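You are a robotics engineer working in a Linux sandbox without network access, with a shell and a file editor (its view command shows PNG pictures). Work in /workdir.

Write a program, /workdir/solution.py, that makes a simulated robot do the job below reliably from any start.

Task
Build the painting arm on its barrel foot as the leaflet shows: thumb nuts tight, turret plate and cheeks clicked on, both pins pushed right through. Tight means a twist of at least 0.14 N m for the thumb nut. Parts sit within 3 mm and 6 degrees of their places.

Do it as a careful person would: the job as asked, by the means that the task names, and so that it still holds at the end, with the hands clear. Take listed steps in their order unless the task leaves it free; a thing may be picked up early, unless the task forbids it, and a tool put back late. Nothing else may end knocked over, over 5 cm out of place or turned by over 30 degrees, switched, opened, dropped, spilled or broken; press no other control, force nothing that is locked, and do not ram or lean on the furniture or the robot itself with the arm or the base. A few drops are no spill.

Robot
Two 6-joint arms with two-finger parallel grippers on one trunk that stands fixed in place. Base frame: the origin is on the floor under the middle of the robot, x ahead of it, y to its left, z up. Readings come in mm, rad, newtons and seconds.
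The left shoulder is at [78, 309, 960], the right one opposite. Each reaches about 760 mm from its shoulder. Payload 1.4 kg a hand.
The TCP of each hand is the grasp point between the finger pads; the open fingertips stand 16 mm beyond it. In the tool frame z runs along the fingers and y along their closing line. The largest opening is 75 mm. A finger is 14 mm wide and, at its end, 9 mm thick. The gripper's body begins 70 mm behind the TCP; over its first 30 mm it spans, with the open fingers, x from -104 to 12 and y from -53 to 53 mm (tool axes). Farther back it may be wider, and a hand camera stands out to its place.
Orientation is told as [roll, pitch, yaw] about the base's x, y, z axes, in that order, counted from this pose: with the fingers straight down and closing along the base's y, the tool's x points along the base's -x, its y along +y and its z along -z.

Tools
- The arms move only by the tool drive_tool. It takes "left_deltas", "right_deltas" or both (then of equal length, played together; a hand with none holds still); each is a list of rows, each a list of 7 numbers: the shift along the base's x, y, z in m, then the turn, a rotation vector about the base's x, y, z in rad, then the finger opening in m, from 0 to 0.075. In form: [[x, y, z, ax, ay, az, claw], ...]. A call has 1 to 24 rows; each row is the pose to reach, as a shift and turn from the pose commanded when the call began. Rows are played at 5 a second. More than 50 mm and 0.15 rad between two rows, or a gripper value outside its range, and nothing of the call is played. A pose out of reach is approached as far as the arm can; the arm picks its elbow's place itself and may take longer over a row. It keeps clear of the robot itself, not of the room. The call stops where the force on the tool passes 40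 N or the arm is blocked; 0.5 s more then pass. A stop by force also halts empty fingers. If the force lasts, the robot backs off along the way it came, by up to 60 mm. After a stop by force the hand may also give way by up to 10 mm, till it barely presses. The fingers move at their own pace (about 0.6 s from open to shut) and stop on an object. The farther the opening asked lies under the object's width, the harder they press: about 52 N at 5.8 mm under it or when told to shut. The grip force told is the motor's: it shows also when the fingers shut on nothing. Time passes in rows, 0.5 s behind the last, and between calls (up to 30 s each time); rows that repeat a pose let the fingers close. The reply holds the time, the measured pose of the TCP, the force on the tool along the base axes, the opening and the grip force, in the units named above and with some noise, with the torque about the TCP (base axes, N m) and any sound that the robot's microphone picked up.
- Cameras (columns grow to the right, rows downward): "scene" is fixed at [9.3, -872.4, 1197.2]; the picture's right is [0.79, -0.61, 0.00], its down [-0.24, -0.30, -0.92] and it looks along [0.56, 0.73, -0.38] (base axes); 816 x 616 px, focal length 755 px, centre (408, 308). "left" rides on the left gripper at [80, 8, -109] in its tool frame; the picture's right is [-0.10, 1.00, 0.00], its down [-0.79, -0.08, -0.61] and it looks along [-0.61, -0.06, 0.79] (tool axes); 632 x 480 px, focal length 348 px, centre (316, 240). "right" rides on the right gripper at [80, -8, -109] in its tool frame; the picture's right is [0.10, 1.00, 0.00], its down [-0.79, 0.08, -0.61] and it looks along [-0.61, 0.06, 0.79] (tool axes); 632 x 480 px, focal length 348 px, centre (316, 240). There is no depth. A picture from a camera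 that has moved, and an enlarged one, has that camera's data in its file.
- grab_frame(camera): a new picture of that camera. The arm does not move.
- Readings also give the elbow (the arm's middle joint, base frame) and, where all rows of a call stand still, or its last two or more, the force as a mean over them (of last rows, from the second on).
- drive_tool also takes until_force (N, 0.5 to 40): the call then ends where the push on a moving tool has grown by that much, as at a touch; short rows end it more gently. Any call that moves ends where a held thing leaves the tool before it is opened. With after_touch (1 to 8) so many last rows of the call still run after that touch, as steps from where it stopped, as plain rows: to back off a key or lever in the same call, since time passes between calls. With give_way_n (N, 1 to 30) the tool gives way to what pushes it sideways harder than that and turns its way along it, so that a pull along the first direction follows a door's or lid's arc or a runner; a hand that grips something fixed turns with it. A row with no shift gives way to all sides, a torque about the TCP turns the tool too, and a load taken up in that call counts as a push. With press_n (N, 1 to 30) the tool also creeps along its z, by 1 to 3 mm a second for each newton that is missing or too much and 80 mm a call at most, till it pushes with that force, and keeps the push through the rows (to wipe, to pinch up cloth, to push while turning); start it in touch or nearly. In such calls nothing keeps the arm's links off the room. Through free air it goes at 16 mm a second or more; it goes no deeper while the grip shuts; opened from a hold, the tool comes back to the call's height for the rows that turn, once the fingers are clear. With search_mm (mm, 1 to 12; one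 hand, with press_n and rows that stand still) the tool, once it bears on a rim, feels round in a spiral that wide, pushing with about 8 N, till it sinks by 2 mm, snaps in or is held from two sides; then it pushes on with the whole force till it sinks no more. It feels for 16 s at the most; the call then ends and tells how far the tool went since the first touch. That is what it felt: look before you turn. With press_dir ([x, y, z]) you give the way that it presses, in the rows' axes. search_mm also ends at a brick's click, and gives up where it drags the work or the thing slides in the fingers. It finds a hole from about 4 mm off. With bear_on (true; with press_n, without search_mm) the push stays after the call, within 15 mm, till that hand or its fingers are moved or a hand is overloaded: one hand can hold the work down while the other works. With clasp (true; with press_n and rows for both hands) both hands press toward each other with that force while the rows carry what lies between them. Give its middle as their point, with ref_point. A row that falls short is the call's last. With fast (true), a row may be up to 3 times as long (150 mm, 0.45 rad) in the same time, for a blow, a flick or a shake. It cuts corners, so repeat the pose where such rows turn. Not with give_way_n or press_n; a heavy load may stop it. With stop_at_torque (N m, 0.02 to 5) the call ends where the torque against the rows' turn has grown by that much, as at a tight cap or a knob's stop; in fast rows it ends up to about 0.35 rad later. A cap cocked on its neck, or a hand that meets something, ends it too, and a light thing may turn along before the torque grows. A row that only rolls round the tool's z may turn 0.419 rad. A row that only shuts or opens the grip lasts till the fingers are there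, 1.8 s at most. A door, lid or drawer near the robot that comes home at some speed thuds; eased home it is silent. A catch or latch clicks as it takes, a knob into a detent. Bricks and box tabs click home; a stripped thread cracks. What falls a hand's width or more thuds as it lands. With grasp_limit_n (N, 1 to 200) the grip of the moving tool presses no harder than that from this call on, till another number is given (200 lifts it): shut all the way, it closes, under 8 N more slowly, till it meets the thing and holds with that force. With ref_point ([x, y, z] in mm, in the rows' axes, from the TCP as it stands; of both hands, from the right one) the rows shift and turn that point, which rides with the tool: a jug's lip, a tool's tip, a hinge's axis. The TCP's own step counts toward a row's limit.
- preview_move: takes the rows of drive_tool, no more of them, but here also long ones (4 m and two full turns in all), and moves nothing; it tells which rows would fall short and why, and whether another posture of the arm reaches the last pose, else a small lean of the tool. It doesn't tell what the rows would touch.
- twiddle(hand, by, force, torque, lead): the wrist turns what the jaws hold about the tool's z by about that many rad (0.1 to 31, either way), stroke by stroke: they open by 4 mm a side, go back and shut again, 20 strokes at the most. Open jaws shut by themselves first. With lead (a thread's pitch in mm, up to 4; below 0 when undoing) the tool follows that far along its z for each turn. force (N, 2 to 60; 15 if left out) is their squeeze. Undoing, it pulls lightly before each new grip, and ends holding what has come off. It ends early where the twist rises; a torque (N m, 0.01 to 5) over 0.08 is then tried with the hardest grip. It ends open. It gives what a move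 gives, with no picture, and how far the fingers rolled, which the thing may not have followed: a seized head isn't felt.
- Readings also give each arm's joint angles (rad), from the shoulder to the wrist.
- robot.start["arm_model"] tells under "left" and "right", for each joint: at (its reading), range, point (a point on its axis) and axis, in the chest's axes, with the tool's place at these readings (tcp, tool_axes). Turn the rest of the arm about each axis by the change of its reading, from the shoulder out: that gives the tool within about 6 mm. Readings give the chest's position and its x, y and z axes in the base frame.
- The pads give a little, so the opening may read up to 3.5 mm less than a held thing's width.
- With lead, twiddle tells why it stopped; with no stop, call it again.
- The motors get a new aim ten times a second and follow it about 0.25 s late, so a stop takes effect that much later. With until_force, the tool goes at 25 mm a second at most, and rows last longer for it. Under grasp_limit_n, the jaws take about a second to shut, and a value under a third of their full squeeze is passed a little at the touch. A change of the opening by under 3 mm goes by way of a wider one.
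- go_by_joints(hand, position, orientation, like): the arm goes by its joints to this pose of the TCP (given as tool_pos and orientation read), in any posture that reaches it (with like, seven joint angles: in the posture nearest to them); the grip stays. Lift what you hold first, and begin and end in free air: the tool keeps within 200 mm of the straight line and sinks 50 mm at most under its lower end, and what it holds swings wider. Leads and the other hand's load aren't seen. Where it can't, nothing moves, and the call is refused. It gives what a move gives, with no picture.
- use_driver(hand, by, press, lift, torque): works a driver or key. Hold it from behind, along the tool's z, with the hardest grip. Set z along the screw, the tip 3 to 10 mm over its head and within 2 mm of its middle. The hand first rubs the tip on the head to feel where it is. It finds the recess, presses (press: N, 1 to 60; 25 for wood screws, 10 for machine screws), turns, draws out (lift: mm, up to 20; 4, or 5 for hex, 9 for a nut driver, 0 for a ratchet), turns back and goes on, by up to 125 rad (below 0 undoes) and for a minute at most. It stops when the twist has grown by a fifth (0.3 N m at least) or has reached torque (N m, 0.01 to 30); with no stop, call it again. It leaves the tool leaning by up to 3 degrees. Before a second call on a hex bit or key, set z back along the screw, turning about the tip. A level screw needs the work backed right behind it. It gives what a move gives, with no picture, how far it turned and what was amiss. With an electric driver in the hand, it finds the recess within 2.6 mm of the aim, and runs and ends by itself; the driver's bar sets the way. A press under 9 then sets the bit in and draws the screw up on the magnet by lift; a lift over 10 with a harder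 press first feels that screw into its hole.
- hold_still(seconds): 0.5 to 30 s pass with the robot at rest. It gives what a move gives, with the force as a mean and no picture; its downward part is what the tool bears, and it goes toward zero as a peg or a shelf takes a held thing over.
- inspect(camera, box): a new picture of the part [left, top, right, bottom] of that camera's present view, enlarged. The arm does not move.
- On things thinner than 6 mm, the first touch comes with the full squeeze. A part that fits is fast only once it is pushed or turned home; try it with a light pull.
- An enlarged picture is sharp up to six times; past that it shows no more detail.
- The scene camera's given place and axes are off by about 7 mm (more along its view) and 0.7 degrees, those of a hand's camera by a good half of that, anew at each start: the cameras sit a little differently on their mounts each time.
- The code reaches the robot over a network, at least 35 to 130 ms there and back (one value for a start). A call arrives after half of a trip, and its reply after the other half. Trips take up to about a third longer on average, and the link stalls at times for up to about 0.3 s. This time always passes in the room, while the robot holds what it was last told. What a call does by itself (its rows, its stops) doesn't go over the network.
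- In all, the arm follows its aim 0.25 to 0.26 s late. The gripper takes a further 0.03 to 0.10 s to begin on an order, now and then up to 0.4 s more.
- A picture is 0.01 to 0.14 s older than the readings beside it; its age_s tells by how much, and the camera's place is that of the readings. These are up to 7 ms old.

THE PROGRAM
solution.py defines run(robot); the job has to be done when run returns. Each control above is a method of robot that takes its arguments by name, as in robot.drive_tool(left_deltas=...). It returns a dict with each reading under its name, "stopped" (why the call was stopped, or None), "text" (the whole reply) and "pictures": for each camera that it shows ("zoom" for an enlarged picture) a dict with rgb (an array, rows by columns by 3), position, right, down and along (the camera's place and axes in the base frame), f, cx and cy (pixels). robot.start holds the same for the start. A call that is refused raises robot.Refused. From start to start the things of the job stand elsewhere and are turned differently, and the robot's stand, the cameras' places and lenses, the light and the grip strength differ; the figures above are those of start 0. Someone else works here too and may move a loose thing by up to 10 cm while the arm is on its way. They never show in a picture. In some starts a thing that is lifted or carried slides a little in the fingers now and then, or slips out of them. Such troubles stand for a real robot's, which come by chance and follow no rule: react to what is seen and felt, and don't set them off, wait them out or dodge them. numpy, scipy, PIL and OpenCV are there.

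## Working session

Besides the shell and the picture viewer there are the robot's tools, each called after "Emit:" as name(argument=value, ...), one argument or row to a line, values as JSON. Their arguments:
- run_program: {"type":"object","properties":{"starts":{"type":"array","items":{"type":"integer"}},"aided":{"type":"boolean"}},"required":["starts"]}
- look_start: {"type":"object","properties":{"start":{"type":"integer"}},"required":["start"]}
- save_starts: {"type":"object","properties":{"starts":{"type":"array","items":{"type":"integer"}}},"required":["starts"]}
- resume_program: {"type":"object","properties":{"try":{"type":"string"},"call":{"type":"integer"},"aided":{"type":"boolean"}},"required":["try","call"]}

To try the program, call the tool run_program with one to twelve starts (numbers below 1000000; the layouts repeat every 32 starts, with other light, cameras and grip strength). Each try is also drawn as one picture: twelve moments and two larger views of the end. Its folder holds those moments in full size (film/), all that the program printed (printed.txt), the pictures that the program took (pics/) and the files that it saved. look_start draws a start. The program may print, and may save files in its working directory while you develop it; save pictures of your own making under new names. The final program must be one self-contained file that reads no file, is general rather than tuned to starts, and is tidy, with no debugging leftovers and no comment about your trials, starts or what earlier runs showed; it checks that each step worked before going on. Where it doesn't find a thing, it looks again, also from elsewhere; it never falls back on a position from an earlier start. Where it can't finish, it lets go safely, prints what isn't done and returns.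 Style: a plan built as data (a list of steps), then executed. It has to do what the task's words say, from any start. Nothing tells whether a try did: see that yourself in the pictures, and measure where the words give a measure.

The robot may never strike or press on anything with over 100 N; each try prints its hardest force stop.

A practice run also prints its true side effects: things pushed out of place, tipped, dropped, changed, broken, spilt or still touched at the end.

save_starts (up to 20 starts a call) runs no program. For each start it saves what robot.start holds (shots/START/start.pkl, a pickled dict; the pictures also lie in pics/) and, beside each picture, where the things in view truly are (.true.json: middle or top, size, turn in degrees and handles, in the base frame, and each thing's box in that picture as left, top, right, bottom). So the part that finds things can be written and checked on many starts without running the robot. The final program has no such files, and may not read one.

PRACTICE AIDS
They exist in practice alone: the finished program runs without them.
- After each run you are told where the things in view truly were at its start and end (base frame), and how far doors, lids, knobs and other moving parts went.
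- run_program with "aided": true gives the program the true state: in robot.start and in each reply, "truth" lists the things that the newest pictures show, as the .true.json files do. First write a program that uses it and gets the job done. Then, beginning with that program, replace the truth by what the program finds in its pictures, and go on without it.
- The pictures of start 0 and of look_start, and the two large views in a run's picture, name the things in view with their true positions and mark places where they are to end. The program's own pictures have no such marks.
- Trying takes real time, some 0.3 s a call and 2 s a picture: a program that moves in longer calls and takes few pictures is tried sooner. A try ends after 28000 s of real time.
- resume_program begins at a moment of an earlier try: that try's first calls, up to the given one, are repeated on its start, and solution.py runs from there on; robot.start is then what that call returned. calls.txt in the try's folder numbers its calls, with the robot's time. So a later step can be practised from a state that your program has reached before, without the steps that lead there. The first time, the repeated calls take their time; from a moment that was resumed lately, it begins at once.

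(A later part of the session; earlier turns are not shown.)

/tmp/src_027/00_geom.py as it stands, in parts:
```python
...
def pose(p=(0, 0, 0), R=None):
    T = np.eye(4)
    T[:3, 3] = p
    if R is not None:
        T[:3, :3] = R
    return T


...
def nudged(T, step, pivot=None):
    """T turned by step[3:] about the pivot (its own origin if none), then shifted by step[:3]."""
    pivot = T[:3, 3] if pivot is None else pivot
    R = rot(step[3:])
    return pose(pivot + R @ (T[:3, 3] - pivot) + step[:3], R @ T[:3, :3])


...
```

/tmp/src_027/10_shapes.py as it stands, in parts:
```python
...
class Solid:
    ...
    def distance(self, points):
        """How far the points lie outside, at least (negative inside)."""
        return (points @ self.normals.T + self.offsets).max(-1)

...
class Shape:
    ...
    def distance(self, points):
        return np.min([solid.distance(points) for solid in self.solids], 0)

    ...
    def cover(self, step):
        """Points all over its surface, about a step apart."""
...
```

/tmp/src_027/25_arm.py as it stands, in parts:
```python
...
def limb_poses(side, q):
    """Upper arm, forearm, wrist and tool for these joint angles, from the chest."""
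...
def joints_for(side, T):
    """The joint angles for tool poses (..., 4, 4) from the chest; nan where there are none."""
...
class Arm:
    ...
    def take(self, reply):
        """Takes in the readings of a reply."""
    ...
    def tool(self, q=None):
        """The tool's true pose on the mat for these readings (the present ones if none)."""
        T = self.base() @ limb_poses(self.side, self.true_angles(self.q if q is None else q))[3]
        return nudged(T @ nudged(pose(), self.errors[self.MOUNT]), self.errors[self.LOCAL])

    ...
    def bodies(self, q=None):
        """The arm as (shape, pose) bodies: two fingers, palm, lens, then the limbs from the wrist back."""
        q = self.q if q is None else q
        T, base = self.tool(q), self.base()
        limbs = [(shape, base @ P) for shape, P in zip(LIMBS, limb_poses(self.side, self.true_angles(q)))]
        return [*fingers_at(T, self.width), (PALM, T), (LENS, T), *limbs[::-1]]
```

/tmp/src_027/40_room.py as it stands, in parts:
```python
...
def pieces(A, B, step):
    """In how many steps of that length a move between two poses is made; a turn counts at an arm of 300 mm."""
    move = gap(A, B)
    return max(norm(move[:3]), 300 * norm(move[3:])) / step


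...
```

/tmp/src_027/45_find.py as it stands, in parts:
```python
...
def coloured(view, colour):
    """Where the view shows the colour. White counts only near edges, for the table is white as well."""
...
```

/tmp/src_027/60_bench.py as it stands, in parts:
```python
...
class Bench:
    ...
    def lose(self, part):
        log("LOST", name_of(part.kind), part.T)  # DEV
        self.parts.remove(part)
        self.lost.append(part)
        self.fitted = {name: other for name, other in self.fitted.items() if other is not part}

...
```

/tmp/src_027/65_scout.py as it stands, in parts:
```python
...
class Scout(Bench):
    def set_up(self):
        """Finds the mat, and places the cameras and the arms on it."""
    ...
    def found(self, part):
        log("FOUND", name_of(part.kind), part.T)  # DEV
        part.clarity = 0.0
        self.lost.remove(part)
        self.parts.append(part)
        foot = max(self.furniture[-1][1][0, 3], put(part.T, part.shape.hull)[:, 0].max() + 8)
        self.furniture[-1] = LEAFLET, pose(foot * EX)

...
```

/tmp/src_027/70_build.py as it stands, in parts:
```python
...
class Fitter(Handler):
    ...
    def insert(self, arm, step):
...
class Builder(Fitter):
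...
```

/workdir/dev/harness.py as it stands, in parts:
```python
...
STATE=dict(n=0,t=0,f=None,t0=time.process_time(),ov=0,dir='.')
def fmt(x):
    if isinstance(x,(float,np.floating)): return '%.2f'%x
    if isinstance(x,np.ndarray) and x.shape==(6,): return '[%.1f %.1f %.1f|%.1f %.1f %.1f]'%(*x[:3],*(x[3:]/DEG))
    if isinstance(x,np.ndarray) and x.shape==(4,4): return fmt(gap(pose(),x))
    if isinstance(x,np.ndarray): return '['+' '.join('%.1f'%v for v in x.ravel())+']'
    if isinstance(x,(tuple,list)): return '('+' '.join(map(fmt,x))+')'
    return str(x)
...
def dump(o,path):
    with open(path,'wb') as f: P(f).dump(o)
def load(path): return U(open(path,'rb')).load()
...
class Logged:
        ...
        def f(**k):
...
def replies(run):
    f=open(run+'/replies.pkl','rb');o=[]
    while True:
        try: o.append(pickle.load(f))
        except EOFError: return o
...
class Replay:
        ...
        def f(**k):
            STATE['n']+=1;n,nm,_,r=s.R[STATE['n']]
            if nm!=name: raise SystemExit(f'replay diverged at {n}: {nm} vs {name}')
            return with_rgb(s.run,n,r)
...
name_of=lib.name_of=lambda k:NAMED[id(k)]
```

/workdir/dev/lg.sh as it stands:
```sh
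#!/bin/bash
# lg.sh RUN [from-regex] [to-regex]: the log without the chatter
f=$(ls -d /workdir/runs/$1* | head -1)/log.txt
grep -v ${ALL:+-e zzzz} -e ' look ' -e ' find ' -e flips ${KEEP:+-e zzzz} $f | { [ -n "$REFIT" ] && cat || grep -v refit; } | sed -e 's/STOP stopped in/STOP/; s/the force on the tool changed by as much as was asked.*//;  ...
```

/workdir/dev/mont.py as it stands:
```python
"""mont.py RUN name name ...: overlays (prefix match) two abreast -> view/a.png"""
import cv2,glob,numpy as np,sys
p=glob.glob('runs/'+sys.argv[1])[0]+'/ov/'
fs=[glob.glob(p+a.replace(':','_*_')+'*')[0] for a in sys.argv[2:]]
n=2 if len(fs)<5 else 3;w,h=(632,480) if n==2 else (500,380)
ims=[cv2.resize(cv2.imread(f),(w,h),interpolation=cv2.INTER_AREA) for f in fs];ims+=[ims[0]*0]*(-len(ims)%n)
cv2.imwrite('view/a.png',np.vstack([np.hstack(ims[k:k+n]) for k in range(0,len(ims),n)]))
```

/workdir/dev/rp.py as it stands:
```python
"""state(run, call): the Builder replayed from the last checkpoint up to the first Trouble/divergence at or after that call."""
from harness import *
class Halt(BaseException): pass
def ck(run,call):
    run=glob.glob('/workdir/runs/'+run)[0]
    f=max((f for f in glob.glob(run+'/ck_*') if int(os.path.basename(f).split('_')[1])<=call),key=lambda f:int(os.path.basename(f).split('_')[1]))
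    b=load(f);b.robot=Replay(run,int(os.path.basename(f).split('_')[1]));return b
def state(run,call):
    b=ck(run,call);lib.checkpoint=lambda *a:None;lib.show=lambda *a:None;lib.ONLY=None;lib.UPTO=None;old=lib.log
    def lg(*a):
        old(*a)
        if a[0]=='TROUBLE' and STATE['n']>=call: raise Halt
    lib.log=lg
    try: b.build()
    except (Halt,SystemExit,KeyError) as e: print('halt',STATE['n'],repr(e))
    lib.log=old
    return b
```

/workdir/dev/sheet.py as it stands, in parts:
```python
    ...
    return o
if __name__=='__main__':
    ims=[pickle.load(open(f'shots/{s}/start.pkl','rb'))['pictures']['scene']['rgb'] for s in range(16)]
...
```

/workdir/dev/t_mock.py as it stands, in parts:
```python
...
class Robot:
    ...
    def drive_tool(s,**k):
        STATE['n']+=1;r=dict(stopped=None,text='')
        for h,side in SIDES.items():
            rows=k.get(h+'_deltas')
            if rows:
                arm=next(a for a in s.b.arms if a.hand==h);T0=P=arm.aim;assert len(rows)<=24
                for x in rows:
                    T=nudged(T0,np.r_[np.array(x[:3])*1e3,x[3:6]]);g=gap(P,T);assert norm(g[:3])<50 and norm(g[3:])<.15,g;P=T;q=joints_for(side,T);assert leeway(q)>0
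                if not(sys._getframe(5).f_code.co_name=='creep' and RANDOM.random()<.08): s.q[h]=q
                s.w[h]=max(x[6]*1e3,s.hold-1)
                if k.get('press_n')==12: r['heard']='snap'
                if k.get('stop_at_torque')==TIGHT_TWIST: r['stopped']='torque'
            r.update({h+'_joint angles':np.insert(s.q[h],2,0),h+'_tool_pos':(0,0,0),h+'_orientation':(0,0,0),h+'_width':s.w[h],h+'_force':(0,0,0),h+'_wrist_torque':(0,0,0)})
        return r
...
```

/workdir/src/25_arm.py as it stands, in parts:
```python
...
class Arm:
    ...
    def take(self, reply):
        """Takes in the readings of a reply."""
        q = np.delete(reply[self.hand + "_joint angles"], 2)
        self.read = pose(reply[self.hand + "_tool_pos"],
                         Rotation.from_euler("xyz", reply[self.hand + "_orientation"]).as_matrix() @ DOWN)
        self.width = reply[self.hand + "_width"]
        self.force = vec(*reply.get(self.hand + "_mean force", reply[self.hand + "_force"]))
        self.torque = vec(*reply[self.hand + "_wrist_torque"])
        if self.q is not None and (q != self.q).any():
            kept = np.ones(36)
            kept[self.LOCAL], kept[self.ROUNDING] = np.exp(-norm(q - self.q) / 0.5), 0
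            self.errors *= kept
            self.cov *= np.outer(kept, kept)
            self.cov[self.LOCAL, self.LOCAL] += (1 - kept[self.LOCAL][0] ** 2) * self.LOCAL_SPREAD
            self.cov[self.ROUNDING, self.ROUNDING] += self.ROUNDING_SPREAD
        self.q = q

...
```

```bash
cd /workdir; W=120 dev/lg.sh 027_start8 '^1604 MISS' '^1686 pushed' | grep -v 'ran up'; cat > dev/t_track.py <<'E'
from harness import *
def series(run,h):
    R=replies(run);side=SIDES[h];aim=None;o=[]
    for n,name,k,r in R:
        if h+'_joint angles' not in r: continue
        q=np.delete(r[h+'_joint angles'],2);T=limb_poses(side,q)[3]
        if aim is None: aim=T
        rows=k.get(h+'_deltas')
        if rows:
            aim=nudged(aim,np.r_[np.array(rows[-1][:3])*1e3,rows[-1][3:6]])
            if r['stopped'] or 'press_n' in k: aim=T
        o.append((n,name,rows and len(rows),aim,T,q,vec(*r.get(h+'_mean force',r[h+'_force'])),vec(*r[h+'_wrist_torque']),r['time_s'],k))
    return o
if __name__=='__main__':
    run,h,a,b=sys.argv[1:];side=SIDES[h]
    for n,name,rows,aim,T,q,F,tq,t,k in series('runs/'+run,h):
        if int(a)<=n<=int(b): print(n,name[:4],rows,t,fmt(gap(T,aim)),fmt(F),np.round(q,3),np.round((joints_for(side,aim)-q)/DEG,2))
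E
sed -i '1i import sys' dev/t_track.py; python dev/t_track.py 027_start8 right 1664 1686
```

```text
1604 MISS [0.3 0.0 -36.4|-0.0 -0.0 -0.2] [2.7 0.8 0.1]
1605 creep 38.34 [1.4 -0.6 -35.1|-0.0 -0.1 -0.3] [2.9 0.9 0.0]
1606 creep 35.08 [1.0 -0.8 -32.5|-0.1 0.0 -0.2] [4.4 1.3 0.5]
1607 creep 32.46 [0.5 -1.1 -32.2|-0.2 0.2 -0.3] [2.1 0.9 0.5]
1607 pushed [0.6 -1.2 -30.3|-0.2 0.2 -0.3] [2.1 0.9 0.5]
1612 MISS [0.2 -1.0 -30.3|-0.2 0.2 -0.0] [1.8 0.6 0.3]
1613 felt 0 [0.2 -1.3 -29.4|-0.2 0.1 0.0] [-1.7 -0.2 -1.4]
1614 creep 31.28 [-0.2 -0.2 -29.1|-0.2 0.0 0.1] [3.4 1.4 0.3]
1615 creep 29.09 [-0.1 -0.2 -27.5|-0.2 -0.0 0.1] [2.4 0.6 0.2]
1616 creep 27.50 [0.5 -1.1 -25.5|-0.2 0.0 0.0] [2.5 1.2 -0.1]
1617 creep 25.51 [1.0 -0.9 -21.7|-0.1 -0.1 0.0] [4.9 1.8 -0.0]
1618 creep 21.69 [0.5 -1.2 -19.9|-0.2 0.1 0.0] [3.1 1.1 0.1]
1619 creep 19.93 [1.0 -0.9 -16.4|-0.1 -0.1 0.0] [4.7 1.6 -0.0]
1620 creep 16.40 [1.1 -0.8 -13.0|-0.1 -0.1 0.0] [3.9 1.5 0.2]
1621 creep 13.04 [0.8 -1.0 -11.5|-0.2 -0.0 0.0] [2.5 0.5 -0.3]
1622 creep 11.45 [0.9 -1.0 -7.9|-0.2 -0.0 0.0] [3.9 1.2 0.2]
1623 creep 7.93 [-0.4 -2.0 -6.1|-0.4 0.3 -0.0] [1.2 0.1 0.1]
1624 creep 6.06 [-0.0 -1.8 -5.4|-0.4 0.2 -0.0] [1.2 0.5 1.3]
1624 pushed [-0.1 -2.0 -3.6|-0.4 0.2 -0.0] [1.2 0.5 1.3]
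1629 MISS [-0.7 -0.9 -4.6|-0.5 0.5 -0.2] [1.5 0.5 1.1]
1630 wiggled 6.26 [0.8 -3.4 -7.4|-1.0 0.7 -0.4] [-2.7 -1.3 -1.3]
1631 creep 7.45 [0.5 -3.6 -8.1|-1.0 0.8 -0.4] [-2.5 -0.9 -1.0]
1631 pushed [0.4 -4.0 -6.7|-1.0 0.8 -0.4] [-2.5 -0.9 -1.0]
1636 MISS [-0.5 -1.1 -5.7|-1.9 0.4 -0.1] [-2.3 -1.2 -1.2]
1637 wiggled 6.59 [-0.4 -1.1 -6.6|-0.6 0.5 0.1] [-4.2 -1.6 -1.1]
1638 creep 6.59 [-0.1 -1.5 -6.6|-0.6 0.5 -0.0] [-2.4 -1.0 -0.7]
1638 pushed [-0.3 -1.8 -4.9|-0.6 0.5 -0.0] [-2.4 -1.0 -0.7]
1643 MISS [-0.5 -1.0 -5.4|-0.9 0.5 -0.0] [-2.4 -1.0 -0.6]
1655 MISS [0.8 -1.5 -37.0|-0.2 0.1 -0.2] [-1.6 -0.3 -0.5]
1666 MISS [-0.0 -0.2 -34.9|-0.3 0.0 -0.2] [2.1 0.7 0.2]
1667 creep 36.75 [0.8 -0.6 -32.5|-0.4 0.0 -0.2] [5.0 1.6 0.3]
1668 creep 32.52 [0.8 -0.6 -28.4|-0.3 -0.0 -0.2] [3.7 1.1 0.5]
1669 creep 28.41 [0.4 -0.7 -24.2|-0.4 0.1 -0.2] [3.8 1.6 0.6]
1670 creep 24.24 [0.5 -0.7 -20.1|-0.4 0.0 -0.2] [2.9 1.4 0.5]
1671 creep 20.12 [0.8 -0.5 -14.7|-0.3 -0.1 -0.2] [4.4 1.3 0.3]
1672 creep 14.65 [0.5 -1.3 -13.4|-0.3 -0.0 -0.2] [-2.3 -1.4 -0.3]
1672 pushed [0.6 -1.4 -11.6|-0.3 -0.0 -0.2] [-2.3 -1.4 -0.3]
1677 MISS [-0.8 1.4 -12.2|-0.9 -0.0 0.4] [-1.9 -0.9 -0.6]
1678 wiggled 13.68 [-0.6 -0.9 -12.6|-0.4 0.3 -0.1] [-1.8 -0.6 -1.4]
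1679 creep 12.56 [-0.3 -0.7 -11.9|-0.4 0.2 -0.1] [0.5 0.0 -0.0]
1679 pushed [-0.3 -0.9 -10.1|-0.4 0.2 -0.1] [0.5 0.0 -0.0]
1684 MISS [-0.8 -0.3 -9.7|-0.3 0.0 0.0] [0.6 0.1 -0.3]
1685 wiggled 11.50 [-0.0 -0.6 -8.0|-0.4 -0.1 -0.0] [-1.4 -0.6 -1.7]
1686 creep 8.04 [-0.0 -0.6 -6.8|-0.4 -0.1 -0.0] [1.4 0.2 0.2]
1686 pushed [0.0 -0.8 -5.0|-0.4 -0.1 -0.0] [1.4 0.2 0.2]
1667 driv 5 2264.8 [8.8 8.9 24.2|3.4 5.1 -1.6] [5.0 1.6 0.3] [ 0.47  0.78  0.96  0.79  0.73 -0.84] [ -0.69   6.11 -14.49   6.81  -3.78   6.08]
1668 driv 6 2266.6 [8.7 8.9 24.1|3.4 5.1 -1.6] [3.7 1.1 0.5] [ 0.47  0.78  0.98  0.77  0.73 -0.84] [ -0.68   5.71 -13.7    6.36  -3.78   6.07]
1669 driv 6 2268.4 [8.3 8.7 24.1|3.4 5.2 -1.6] [3.8 1.6 0.6] [ 0.47  0.78  1.    0.75  0.73 -0.84] [ -0.68   5.44 -13.25   6.3   -3.79   6.06]
1670 driv 6 2270.2 [8.4 8.8 24.1|3.4 5.1 -1.6] [2.9 1.4 0.5] [ 0.47  0.78  1.02  0.73  0.73 -0.84] [ -0.68   5.16 -12.7    5.97  -3.79   6.05]
1671 driv 6 2272.0 [8.7 8.9 25.4|3.5 5.0 -1.6] [4.4 1.3 0.3] [ 0.47  0.78  1.04  0.72  0.73 -0.84] [ -0.68   4.93 -12.54   5.93  -3.8    6.05]
1672 driv 7 2274.0 [8.3 8.1 21.2|3.4 5.1 -1.7] [-2.3 -1.4 -0.3] [ 0.47  0.78  1.04  0.71  0.73 -0.84] [ -0.74   4.52 -10.85   4.71  -3.8    6.04]
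1674 hold None 2275.2 [8.0 8.0 20.5|3.4 5.2 -1.7] [-1.9 -0.9 -0.6] [ 0.47  0.78  1.03  0.71  0.73 -0.84] [ -0.74   4.52 -10.73   4.71  -3.8    6.04]
1678 driv 24 2281.5 [7.3 8.6 21.6|3.3 5.4 -1.5] [-1.8 -0.6 -1.4] [ 0.47  0.79  1.01  0.73  0.74 -0.85] [ -0.68   5.1  -12.2    5.95  -3.91   5.9 ]
1679 driv 4 2282.9 [7.6 8.7 20.6|3.3 5.3 -1.5] [0.5 0.0 -0.0] [ 0.47  0.79  1.02  0.73  0.74 -0.85] [ -0.68   5.01 -11.76   5.49  -3.91   5.89]
1681 hold None 2284.1 [7.6 8.7 20.6|3.3 5.3 -1.5] [0.6 0.1 -0.3] [ 0.47  0.79  1.02  0.73  0.74 -0.85] [ -0.68   5.01 -11.76   5.49  -3.91   5.89]
1685 driv 24 2290.5 [7.9 8.9 24.0|3.3 5.0 -1.5] [-1.4 -0.6 -1.7] [ 0.47  0.79  1.03  0.71  0.73 -0.85] [ -0.65   4.87 -12.27   6.03  -3.78   5.73]
1686 driv 6 2292.3 [7.9 8.9 21.2|3.3 5.0 -1.5] [1.4 0.2 0.2] [ 0.47  0.79  1.04  0.7   0.73 -0.85] [ -0.65   4.7  -11.33   5.26  -3.79   5.72]
```

```bash
cd /workdir; W=120 dev/lg.sh 027_start8 'CHECKPOINT wrist block' | grep -v -e creep -e 'ran up' -e 'at grasp' -e lifted | head -64
```

```text
2318 CHECKPOINT wrist block cpu 302
2318 plan put down left 12.01 56 56 [-128.0 76.6 15.9|-69.3 -69.3 -69.3] [122.6 73.5 21.3|43.4 133.1 -36.9]
2330 closed 56 54.50 [-0.7 0.8 -1.3|0.3 0.3 0.4] [-3.9 0.8 0.5]
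2346 put down [0.6 1.4 -0.7|0.3 -0.4 0.0] [-0.5 1.1 3.6]
2353 plan put down left 7.15 22 22 [-129.4 -2.1 28.9|-29.6 110.4 -110.4] [-143.5 86.6 28.5|-0.8 120.9 -1.4]
2365 closed 22 21.40 [-0.3 -1.2 -0.3|-0.2 0.2 -0.4] [-0.6 0.3 0.9]
2381 put down [-0.5 -0.0 0.0|-0.1 -0.1 0.2] [-0.2 0.2 2.1]
2388 plan fit right 1.81 32 32 None [-121.9 -14.1 35.7|-81.4 -140.4 -14.1]
2401   >  {'until_force': 15} STOP row 4 (right hand): the arm was blocked (forearm on something outside); the commanded
2402   >  {'until_force': 15} STOP row 8 (right hand): 
2402 closed 32 51.30 [-37.7 -1.7 -46.3|-5.3 7.7 0.8] [1.1 -2.0 1.9]
2409 TROUBLE wrist block the fingers did not close on the part
2413 plan fit right 2.66 32 32 None [-120.4 -16.5 33.6|-125.0 72.6 57.9]
2425 closed 32 51.80 [6.1 2.5 3.3|0.7 -1.2 -0.1] [-0.6 -1.3 1.7]
2432 TROUBLE wrist block the fingers did not close on the part
2437 REVIEW BLOCK 0.75 0.21 0.22
2437 LOST BLOCK [-132.4 -4.2 28.9|-12.2 120.6 -121.5]
2456 FOUND BLOCK [-139.4 -5.7 28.9|-8.5 123.2 -123.1]
2456 plan fit right 2.69 32 32 None [-136.9 -23.9 45.4|-105.1 91.4 49.0]
2466 closed 32 31.70 [0.2 1.0 1.1|-0.2 -0.3 0.1] [-0.6 -0.8 0.2]
2480 MISS [5.7 -0.3 -28.0|-0.9 -0.1 1.4] [3.0 0.6 0.3]
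2491 MISS [0.7 4.8 -22.8|0.8 1.5 0.6] [1.4 0.2 0.2]
2502 MISS [0.4 1.8 -20.6|0.3 -0.3 -0.1] [2.8 0.5 0.1]
2509 MISS [-0.3 1.4 -23.3|0.2 0.1 -0.2] [1.7 0.2 0.6]
2516 MISS [-0.2 0.5 -21.3|0.2 0.1 -0.2] [2.6 0.6 0.4]
2520 pushed [-0.3 -1.9 -11.2|-0.8 0.2 -0.4] [0.7 -0.4 1.8]
2525 MISS [-0.9 -5.0 -14.4|2.0 0.2 -1.2] [0.7 -0.1 1.5]
2526 wiggled 16.98 [0.1 -1.3 -17.0|-0.9 0.3 0.0] [2.9 0.2 1.1]
2527 pushed [-0.6 -1.8 -15.7|-0.9 0.4 0.0] [-2.8 -0.2 0.0]
2532 MISS [-2.9 -2.5 -19.5|0.1 0.6 -1.6] [-2.7 -0.3 0.3]
2533 felt 0 [-1.8 -0.8 -19.1|-0.8 0.5 0.1] [-1.7 0.2 -0.2]
2534 pushed [-1.6 -1.8 -19.3|-0.8 0.5 -0.1] [-1.7 -0.2 0.4]
2539 MISS [-2.1 -2.9 -19.8|-0.9 0.5 -0.9] [0.7 -0.0 0.7]
2551 MISS [-3.1 -0.5 -23.5|-0.2 -0.0 -3.1] [0.0 0.2 0.7]
2560 MISS [0.5 0.4 -22.6|-0.2 -0.1 -0.3] [-2.3 -0.3 -0.6]
2563 pushed [-1.1 -1.2 -11.9|-0.5 0.7 -0.1] [2.5 -0.4 2.4]
2568 MISS [-1.8 -8.0 -17.9|3.9 0.4 -0.3] [2.4 -0.0 2.7]
2569 wiggled 19.00 [-0.7 -1.4 -17.3|-0.6 0.6 -0.1] [-0.9 -0.5 1.0]
2569 felt 1 [-0.8 -1.6 -17.4|-0.6 0.6 -0.1] [-0.9 -0.5 1.0]
2570 pushed [-0.8 -2.0 -17.4|-0.8 0.7 -0.2] [-0.2 -0.6 2.4]
2575 MISS [-0.5 2.6 -18.7|0.2 0.6 0.8] [-0.5 -0.5 2.5]
2587 MISS [1.4 2.0 -22.0|0.2 -0.3 1.2] [1.7 0.0 0.5]
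2596 MISS [-0.2 0.2 -23.8|0.2 0.2 0.2] [-0.3 0.2 0.7]
2600 pushed [-0.6 -1.0 -12.1|-0.6 0.2 -0.2] [-0.6 0.0 2.8]
2605 MISS [-0.3 -4.6 -17.6|3.5 0.3 -0.3] [-0.4 -0.3 2.6]
2606 felt 2 [-0.8 -1.9 -17.0|-0.8 0.0 -0.3] [-0.1 -0.1 1.2]
2607 pushed [-0.9 -2.2 -16.9|-0.9 0.1 -0.4] [1.1 -0.2 2.5]
2612 MISS [-0.4 -4.4 -19.9|1.3 0.3 -0.3] [1.3 -0.2 2.3]
2620 MISS [0.4 1.0 -22.5|-0.3 -0.2 -0.1] [-0.5 -0.3 -0.3]
2631 MISS [0.1 0.5 -22.2|0.1 -0.2 0.1] [0.4 0.3 -0.3]
2635 pushed [-0.7 -0.9 -12.0|-0.5 0.3 -0.0] [1.5 -0.3 2.7]
2640 MISS [-0.5 -5.4 -17.0|3.4 0.2 0.1] [1.6 -0.1 2.7]
2641 wiggled 17.97 [-0.3 -0.6 -17.3|-0.7 0.5 0.1] [-0.8 -0.5 1.3]
2641 felt 3 [-0.5 -0.8 -17.5|-0.7 0.5 0.1] [-0.8 -0.5 1.3]
2642 pushed [-0.1 -1.8 -16.6|-0.7 0.5 -0.0] [0.3 -0.1 2.0]
2647 MISS [-2.0 -0.8 -19.2|0.5 0.5 -0.6] [0.7 -0.3 1.8]
2655 MISS [-1.0 0.5 -25.8|-0.4 0.0 -0.7] [-0.3 0.0 0.9]
2662 MISS [-0.0 0.6 -21.8|0.1 -0.0 0.0] [1.5 0.2 0.6]
2666 pushed [-0.8 -1.3 -11.9|-0.5 0.5 -0.0] [1.9 -0.5 2.8]
2671 MISS [-0.9 -8.2 -17.8|3.8 0.5 -0.3] [1.9 -0.3 2.4]
2672 felt 4 [-0.6 -1.9 -17.6|-0.7 0.6 -0.1] [-0.6 -0.0 0.8]
2673 pushed [-0.7 -2.2 -17.3|-0.8 0.7 -0.1] [1.7 0.1 2.7]
2678 MISS [0.3 -1.0 -17.7|0.2 0.4 0.6] [1.9 0.1 2.8]
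2688 MISS [0.6 1.8 -21.9|0.1 0.0 0.7] [0.1 -0.1 0.6]
```

```bash
cd /workdir; python dev/mont.py 027_start8 2409:1 2409:2 2560:0 2560:1 2568:0 2568:1; python - <<'E'
import sys;sys.path.insert(0,'dev')
import rp
from harness import *
b=rp.ck('027_start8',2400);R={x[0]:x for x in replies('runs/027_start8')}
print(R[2401][3]['stopped'])
arm=b.arms[0]
for n in (2399,2400,2401,2402):
    if 'right_joint angles' in R[n][3]:
        arm.take(R[n][3]);print(n,fmt(arm.tool()),arm.q.round(2))
        for shape,T in arm.bodies()[2:]:
            P=put(T,shape.cover(8))
            d={k:round(p.shape.distance(put(inv(p.T),P)).min()) for k,p in b.fitted.items()}
            print('   ',min(d.items(),key=lambda x:x[1]),P[:,2].min().round())
E
```

```text
stopped in row 4 (right hand): the arm was blocked (forearm on something outside); the commanded pose is now the measured one
2400 [-97.7 -13.8 70.6|-82.1 -141.8 -21.3] [0.55 0.8  1.45 0.73 1.16 1.63]
    ('forearm', 20) 94.0
    ('elbow pin', 57) 177.0
    ('forearm', 1) 176.0
    ('forearm', 56) 230.0
    ('forearm', 199) 144.0
2401 [-86.5 -9.3 78.6|-81.8 -143.2 -25.4] [0.54 0.79 1.44 0.69 1.17 1.62]
    ('forearm', 11) 99.0
    ('elbow pin', 54) 183.0
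    ('forearm', 2) 182.0
    ('forearm', 60) 237.0
    ('forearm', 200) 144.0
2402 [-86.1 -10.0 80.0|-81.5 -143.3 -26.2] [0.54 0.78 1.45 0.68 1.16 1.62]
    ('forearm', 10) 100.0
    ('elbow pin', 55) 184.0
    ('forearm', 4) 183.0
    ('forearm', 61) 238.0
    ('forearm', 201) 144.0
```

View /workdir/view/a.png

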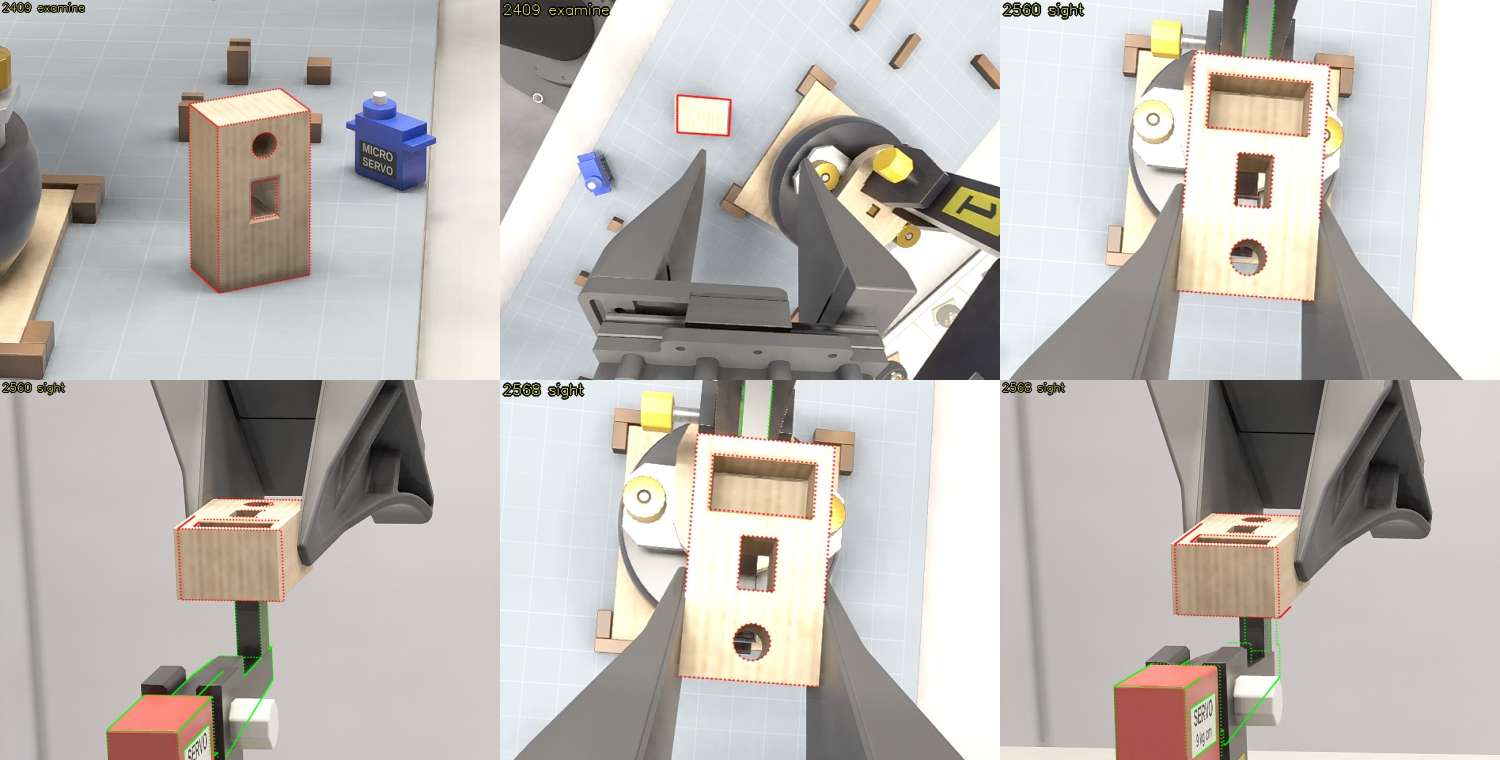

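```bash
cd /workdir; cat > dev/t_rim.py <<'E'
"""For each push that follows a line-up: lateral miss at line-up, at the last free step, at the end; went in?"""
import sys,glob,re,numpy as np
sys.path.insert(0,'dev')
from lib import PLAN
S={s.name:s for s in PLAN};num=lambda l:[np.array(list(map(float,m.replace('|',' ').split()))) for m in re.findall(r'\[([^\]]*)\]',l)]
rows=[]
for r in sorted(sum((glob.glob('runs/'+a+'*') for a in sys.argv[1:]),[])):
    last=None;cr=[];st=None;fresh=False
    for l in open(r+'/log.txt'):
        w=l.split()
        if len(w)<2: continue
        if w[1]=='CHECKPOINT': st=S.get(' '.join(w[2:-2]))
        if w[1]=='plan': hand=w[3] if w[2]!='put' else w[4]
        if w[1]=='ran': fresh=True
        if w[1]=='MISS': last=num(l)[0];cr=[]
        if w[1]=='creep': cr.append(num(l))
        if w[1]=='pushed' and fresh:
            fresh=False;m=num(l)[0];way=st.way;short=m[:3]@way;off=cr[-1][0][:3]@way-short
            lat=lambda v:v[:3][way==0]
            near=[c for c in cr if c[0][:3]@way-off>st.stroke-1.0]
            rows.append((st.name,r[5:].replace('_start',':'),hand[0],short<st.stroke-3.5,lat(last),lat(near[-1][0]) if near else lat(last),lat(m),short-st.stroke,last[3:]))
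for name in S:
    R=[x for x in rows if x[0]==name]
    print('%-14s'%name,'%d/%d'%(sum(x[3] for x in R),len(R)),' '.join('%s%s(%.1f,%.1f>%.1f,%.1f@%.1f)'%(x[1][4:],x[2],*x[4],*x[5],x[7]) for x in R if not x[3])[:520])
for ok in(True,False):
    R=[x for x in rows if x[3]==ok and x[0] not in('battery','base servo')];print(ok,len(R),[np.sqrt(np.mean([x[k]**2 for x in R],0)).round(2) for k in(4,5,6,8)])
E
python dev/t_rim.py 027
```

```text
battery        7/8 44l(-0.3,-0.6>-0.3,-0.6@-2.7)
base servo     7/8 5l(0.4,-0.3>0.4,-0.3@-3.3)
far spacer     10/11 10r(-1.0,-0.2>-1.1,-0.8@-1.1)
near spacer    11/12 44l(-0.4,-0.0>-1.9,0.8@-1.0)
bridge plate   13/14 6r(-0.5,-0.3>-0.6,-1.2@-2.9)
far thumb nut  8/10 10l(0.2,0.1>-0.7,1.2@-1.1) 14l(-0.5,0.3>-2.5,0.6@-1.5)
near thumb nut 8/9 4l(0.5,0.5>-0.7,0.6@-0.8)
bearing ring   8/8 
turret plate   4/5 4l(0.5,0.2>-1.9,2.2@0.0)
far cheek      4/8 14l(-0.1,-0.1>0.5,0.9@-1.4) 4l(0.7,0.2>0.7,0.2@-3.3) 4l(0.7,0.4>-1.8,1.8@1.5) 44l(0.1,-0.2>-1.8,1.5@2.5)
near cheek     4/12 8r(-0.1,-0.7>0.0,0.6@-1.7) 8r(-0.3,-0.3>-0.2,-1.2@-2.1) 8r(0.3,-0.2>0.4,-0.0@-2.8) 8r(-0.3,0.0>-0.6,0.5@-1.4) 8r(0.2,0.2>-1.1,-0.8@-0.7) 8r(-0.3,0.5>-1.4,-0.4@-0.9) 8r(0.3,-0.5>-0.2,-0.5@-1.5) 8r(-0.1,-0.4>-1.4,-1.0@-0.9)
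upper link     6/6 
shoulder pin   6/6 
forearm        16/20 10r(0.2,-0.6>-0.2,-1.3@0.6) 10r(0.3,0.6>0.0,-0.3@-2.0) 8r(0.3,0.0>0.5,-1.1@-0.7) 8l(0.5,0.2>-0.2,0.5@0.8)
elbow pin      5/5 
wrist block    9/9 
wrist servo    4/4 
brush          8/9 4r(0.5,0.0>0.2,0.1@2.5)
True 124 [array([0.38, 0.37]), array([0.54, 0.52]), array([0.84, 0.91]), array([0.25, 0.25, 0.42])]
False 24 [array([0.43, 0.34]), array([1.11, 0.99]), array([1.46, 1.24]), array([0.69, 0.96, 0.56])]
```

```bash
cd /workdir; mkdir -p dev/cases; cp -r src dev/src_027; cat > dev/grab.py <<'E'
"""grab.py RUN from upto: replays and dumps (builder, views) at each find."""
import sys
from rp import *
run,a,z=sys.argv[1],int(sys.argv[2]),int(sys.argv[3])
old=Scout.find
def find(s,views):
    dump((s,views),'dev/cases/%s_%d.pkl'%(run,STATE['n']));print('dumped',run,STATE['n'],len(views),[name_of(p.kind) for p in s.lost],flush=True)
    if STATE['n']>=z: raise SystemExit
    old(s,views)
Scout.find=find
if a==0:
    b=Builder(Replay('runs/'+run));STATE['dir']='view';lib.show=lambda *a:None
    try: b.set_up()
    except SystemExit: pass
else: state(run,a)
E
(for s in 3 5 6 8; do python dev/grab.py 027_start$s 0 1; done; python dev/grab.py 027_start5 920 1025;python dev/grab.py 027_start8 930 961 ) 2>&1 | cut -c1-150 &
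(for s in 4 10 14 44; do python dev/grab.py 027_start$s 0 1; done; python dev/grab.py 027_start3 50 161; python dev/grab.py 027_start6 1190 1380) 2>&1 | cut -c1-150; wait
```

```text
dumped 027_start3 46 20 ['FOREARM', 'BLOCK', 'SERVO', 'BATTERY', 'WRIST_SERVO', 'NUT', 'NUT', 'SPACER', 'SPACER']
dumped 027_start5 54 20 ['FOREARM', 'BLOCK', 'SERVO', 'BATTERY', 'WRIST_SERVO', 'NUT', 'NUT', 'SPACER', 'SPACER']
dumped 027_start6 50 20 ['FOREARM', 'BLOCK', 'SERVO', 'BATTERY', 'WRIST_SERVO', 'NUT', 'NUT', 'SPACER', 'SPACER']
dumped 027_start8 54 20 ['FOREARM', 'BLOCK', 'SERVO', 'BATTERY', 'WRIST_SERVO', 'NUT', 'NUT', 'SPACER', 'SPACER']
halt 934 Halt()
halt 942 Halt()
dumped 027_start4 54 20 ['FOREARM', 'BLOCK', 'SERVO', 'BATTERY', 'WRIST_SERVO', 'NUT', 'NUT', 'SPACER', 'SPACER']
dumped 027_start10 50 20 ['FOREARM', 'BLOCK', 'SERVO', 'BATTERY', 'WRIST_SERVO', 'NUT', 'NUT', 'SPACER', 'SPACER']
dumped 027_start14 54 20 ['FOREARM', 'BLOCK', 'SERVO', 'BATTERY', 'WRIST_SERVO', 'NUT', 'NUT', 'SPACER', 'SPACER']
dumped 027_start44 52 20 ['FOREARM', 'BLOCK', 'SERVO', 'BATTERY', 'WRIST_SERVO', 'NUT', 'NUT', 'SPACER', 'SPACER']
dumped 027_start3 75 4 ['BATTERY']
halt 78 Halt()
halt 1200 Halt()
```

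```bash
cd /workdir; sed -i 's/else: state(run,a)/else:\n    b=ck(run,a);lib.checkpoint=lambda *a:None;lib.show=lambda *a:None;lib.ONLY=None;lib.UPTO=None\n    try: b.build()\n    except SystemExit as e: print(e)/' dev/grab.py; (python dev/grab.py 027_start5 920 1025;python dev/grab.py 027_start8 930 961 ) 2>&1 | cut -c1-150 & (python dev/grab.py 027_start3 50 161; python dev/grab.py 027_start6 1190 1380) 2>&1 | cut -c1-150; wait
```

```text
dumped 027_start5 957 5 ['TURRET']
dumped 027_start5 1025 27 ['TURRET']

dumped 027_start8 961 5 ['CHEEK']

dumped 027_start3 75 4 ['BATTERY']
dumped 027_start3 92 4 ['TURRET']
dumped 027_start3 161 25 ['TURRET']

dumped 027_start6 1215 4 ['TURRET']
dumped 027_start6 1271 24 ['TURRET']
dumped 027_start6 1294 4 ['TURRET']
dumped 027_start6 1321 4 ['TURRET']
dumped 027_start6 1380 24 ['TURRET']
```

```bash
cd /workdir; cat > dev/t_lost.py <<'E'
"""t_lost.py home S.. | case NAME..: recognition of lost parts."""
import sys
from harness import *
STATE['dir']='view';V=os.environ.get('V')
if V: lib.log=lambda *a:print('   ',*map(fmt,a))
def err(kind,T,T0): return min((gap(T0@pose(kind.shape.centre),T@v@pose(kind.shape.centre)) for v in kind.variants),key=lambda g:norm(g[3:]))
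def fresh(f):
    b,views=load(f)
    for p in b.parts+b.lost: p.__dict__.setdefault('came_from',None)
    return b,views
for a in sys.argv[2:]:
    if sys.argv[1]=='home':
        b,views=fresh(min(glob.glob(f'dev/cases/027_start{a}_*'),key=lambda f:int(f[:-4].split('_')[-1])));o=''
        import rp;b.parts=rp.ck(f'027_start{a}',55).parts;b.lost=[]
        for part in [p for p in b.parts if p.handled]:
            if os.environ.get('K') and name_of(part.kind) not in os.environ['K']: continue
            T0=part.T;b.lose(part);part.T=None;t=time.time();b.find(views)
            if b.lost: o+=' %s MISSED'%name_of(part.kind);b.found(setattr(part,'T',T0) or part)
            else:
                e=err(part.kind,part.T,T0);o+=' %s %s'%(name_of(part.kind)[:4].lower(),'ok' if pieces(pose(),nudged(pose(),e*(1,1,1,.1,.1,.1)),3)<1 else 'WRONG'+fmt(e));part.T=T0
            o+='(%.0fs)'%(time.time()-t)
        print(a,o,flush=True)
    else:
        b,views=fresh(f'dev/cases/027_start{a}.pkl');L=list(b.lost);t=time.time();b.find(views)
        print(a,[(name_of(p.kind),'MISSED' if p in b.lost else fmt(p.T)) for p in L],'%.0fs'%(time.time()-t),flush=True)
E
python dev/t_lost.py home 3 5 6 8 & python dev/t_lost.py home 4 10 14 44; wait
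```

```text
4  BRIDGE MISSED(22s) ring ok(5s) turr ok(6s) chee ok(7s) CHEEK MISSED(18s) link WRONG[0.1 0.2 19.3|-179.9 1.0 -0.0](7s) shou WRONG[0.7 4.0 -1.7|-0.8 -0.8 -1.8](9s) ELBOW_PIN MISSED(17s) BRUSH MISSED(5s)
3  brid WRONG[-158.7 -63.0 -20.0|0.2 -0.1 89.9](22s) ring ok(5s) TURRET MISSED(27s) chee ok(6s) chee ok(6s) link ok(6s) SHOULDER_PIN MISSED(9s) elbo WRONG[-69.6 276.2 -21.3|-6.9 5.6 101.5](18s) BRUSH MISSED(5s)
10  BRIDGE MISSED(25s) ring ok(5s) TURRET MISSED(24s) CHEEK MISSED(14s) CHEEK MISSED(13s) link WRONG[-0.2 0.3 19.9|-179.6 -0.0 0.4](6s) shou WRONG[0.3 4.4 1.1|0.2 -2.3 9.5](8s) ELBOW_PIN MISSED(21s) BRUSH MISSED(6s)
5  BRIDGE MISSED(26s) ring ok(7s) TURRET MISSED(21s) chee ok(6s) CHEEK MISSED(16s) link WRONG[0.2 0.1 19.5|-0.7 -179.8 0.3](19s) shou ok(7s) elbo WRONG[235.5 419.2 -21.7|-6.7 -5.8 -96.8](13s) BRUSH MISSED(7s)
6  BRIDGE MISSED(32s) ring ok(10s) TURRET MISSED(34s) chee ok(9s) chee ok(7s) link WRONG[0.1 0.1 19.2|0.2 179.9 0.1](7s) shou ok(6s) ELBOW_PIN MISSED(22s) BRUSH MISSED(7s)
14  BRIDGE MISSED(23s) ring ok(7s) TURRET MISSED(41s) CHEEK MISSED(18s) CHEEK MISSED(16s) link WRONG[-0.1 0.3 19.9|-179.7 0.2 0.3](6s) shou WRONG[-0.0 4.5 1.3|-0.2 -2.7 9.3](9s) ELBOW_PIN MISSED(18s) BRUSH MISSED(6s)
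8  brid WRONG[140.2 64.5 -20.1|0.1 0.0 89.0](19s) ring ok(6s) TURRET MISSED(32s) chee ok(7s) chee ok(6s) link WRONG[-0.0 0.2 19.6|-179.8 -0.1 0.2](5s) SHOULDER_PIN MISSED(8s) elbo WRONG[299.7 -125.6 -20.7|-7.0 -5.4 -108.5](17s) BRUSH MISSED(7s)
44  BRIDGE MISSED(26s) ring ok(9s) TURRET MISSED(29s) CHEEK MISSED(15s) CHEEK MISSED(16s) link WRONG[0.1 0.1 19.4|-179.9 1.2 -0.0](9s) SHOULDER_PIN MISSED(10s) elbo WRONG[302.7 -105.0 -20.9|6.3 -5.7 98.3](18s) BRUSH MISSED(6s)
```

```bash
cd /workdir; cat > dev/t_mask.py <<'E'
import sys
from harness import *
STATE['dir']='view';ims=[]
for a in sys.argv[1:]:
    s,k=a.split(':');f=min(glob.glob(f'dev/cases/027_start{s}*'),key=lambda f:int(f[:-4].split('_')[-1])) if '_' in s and s.endswith('_') else f'dev/cases/027_start{s}.pkl'
    b,views=load(f);v=views[int(k)];o=np.zeros_like(v.rgb)
    o[v.mat>0]=(60,90,140)
    for c,rgb in dict(white=(255,255,255),dark=(110,0,110),wood=(230,170,90),brass=(255,255,0),pink=(255,130,200),green=(0,200,0)).items(): o[coloured(v,c)>0]=rgb
    ims.append(np.vstack([cv2.resize(x,(500,380),interpolation=cv2.INTER_AREA) for x in(v.rgb,o)]))
cv2.imwrite('view/a.png',np.hstack(ims)[...,::-1])
E
python dev/t_mask.py 6_:17 10_:16 5_957:1 6_:4
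```

```text
(no output)
```

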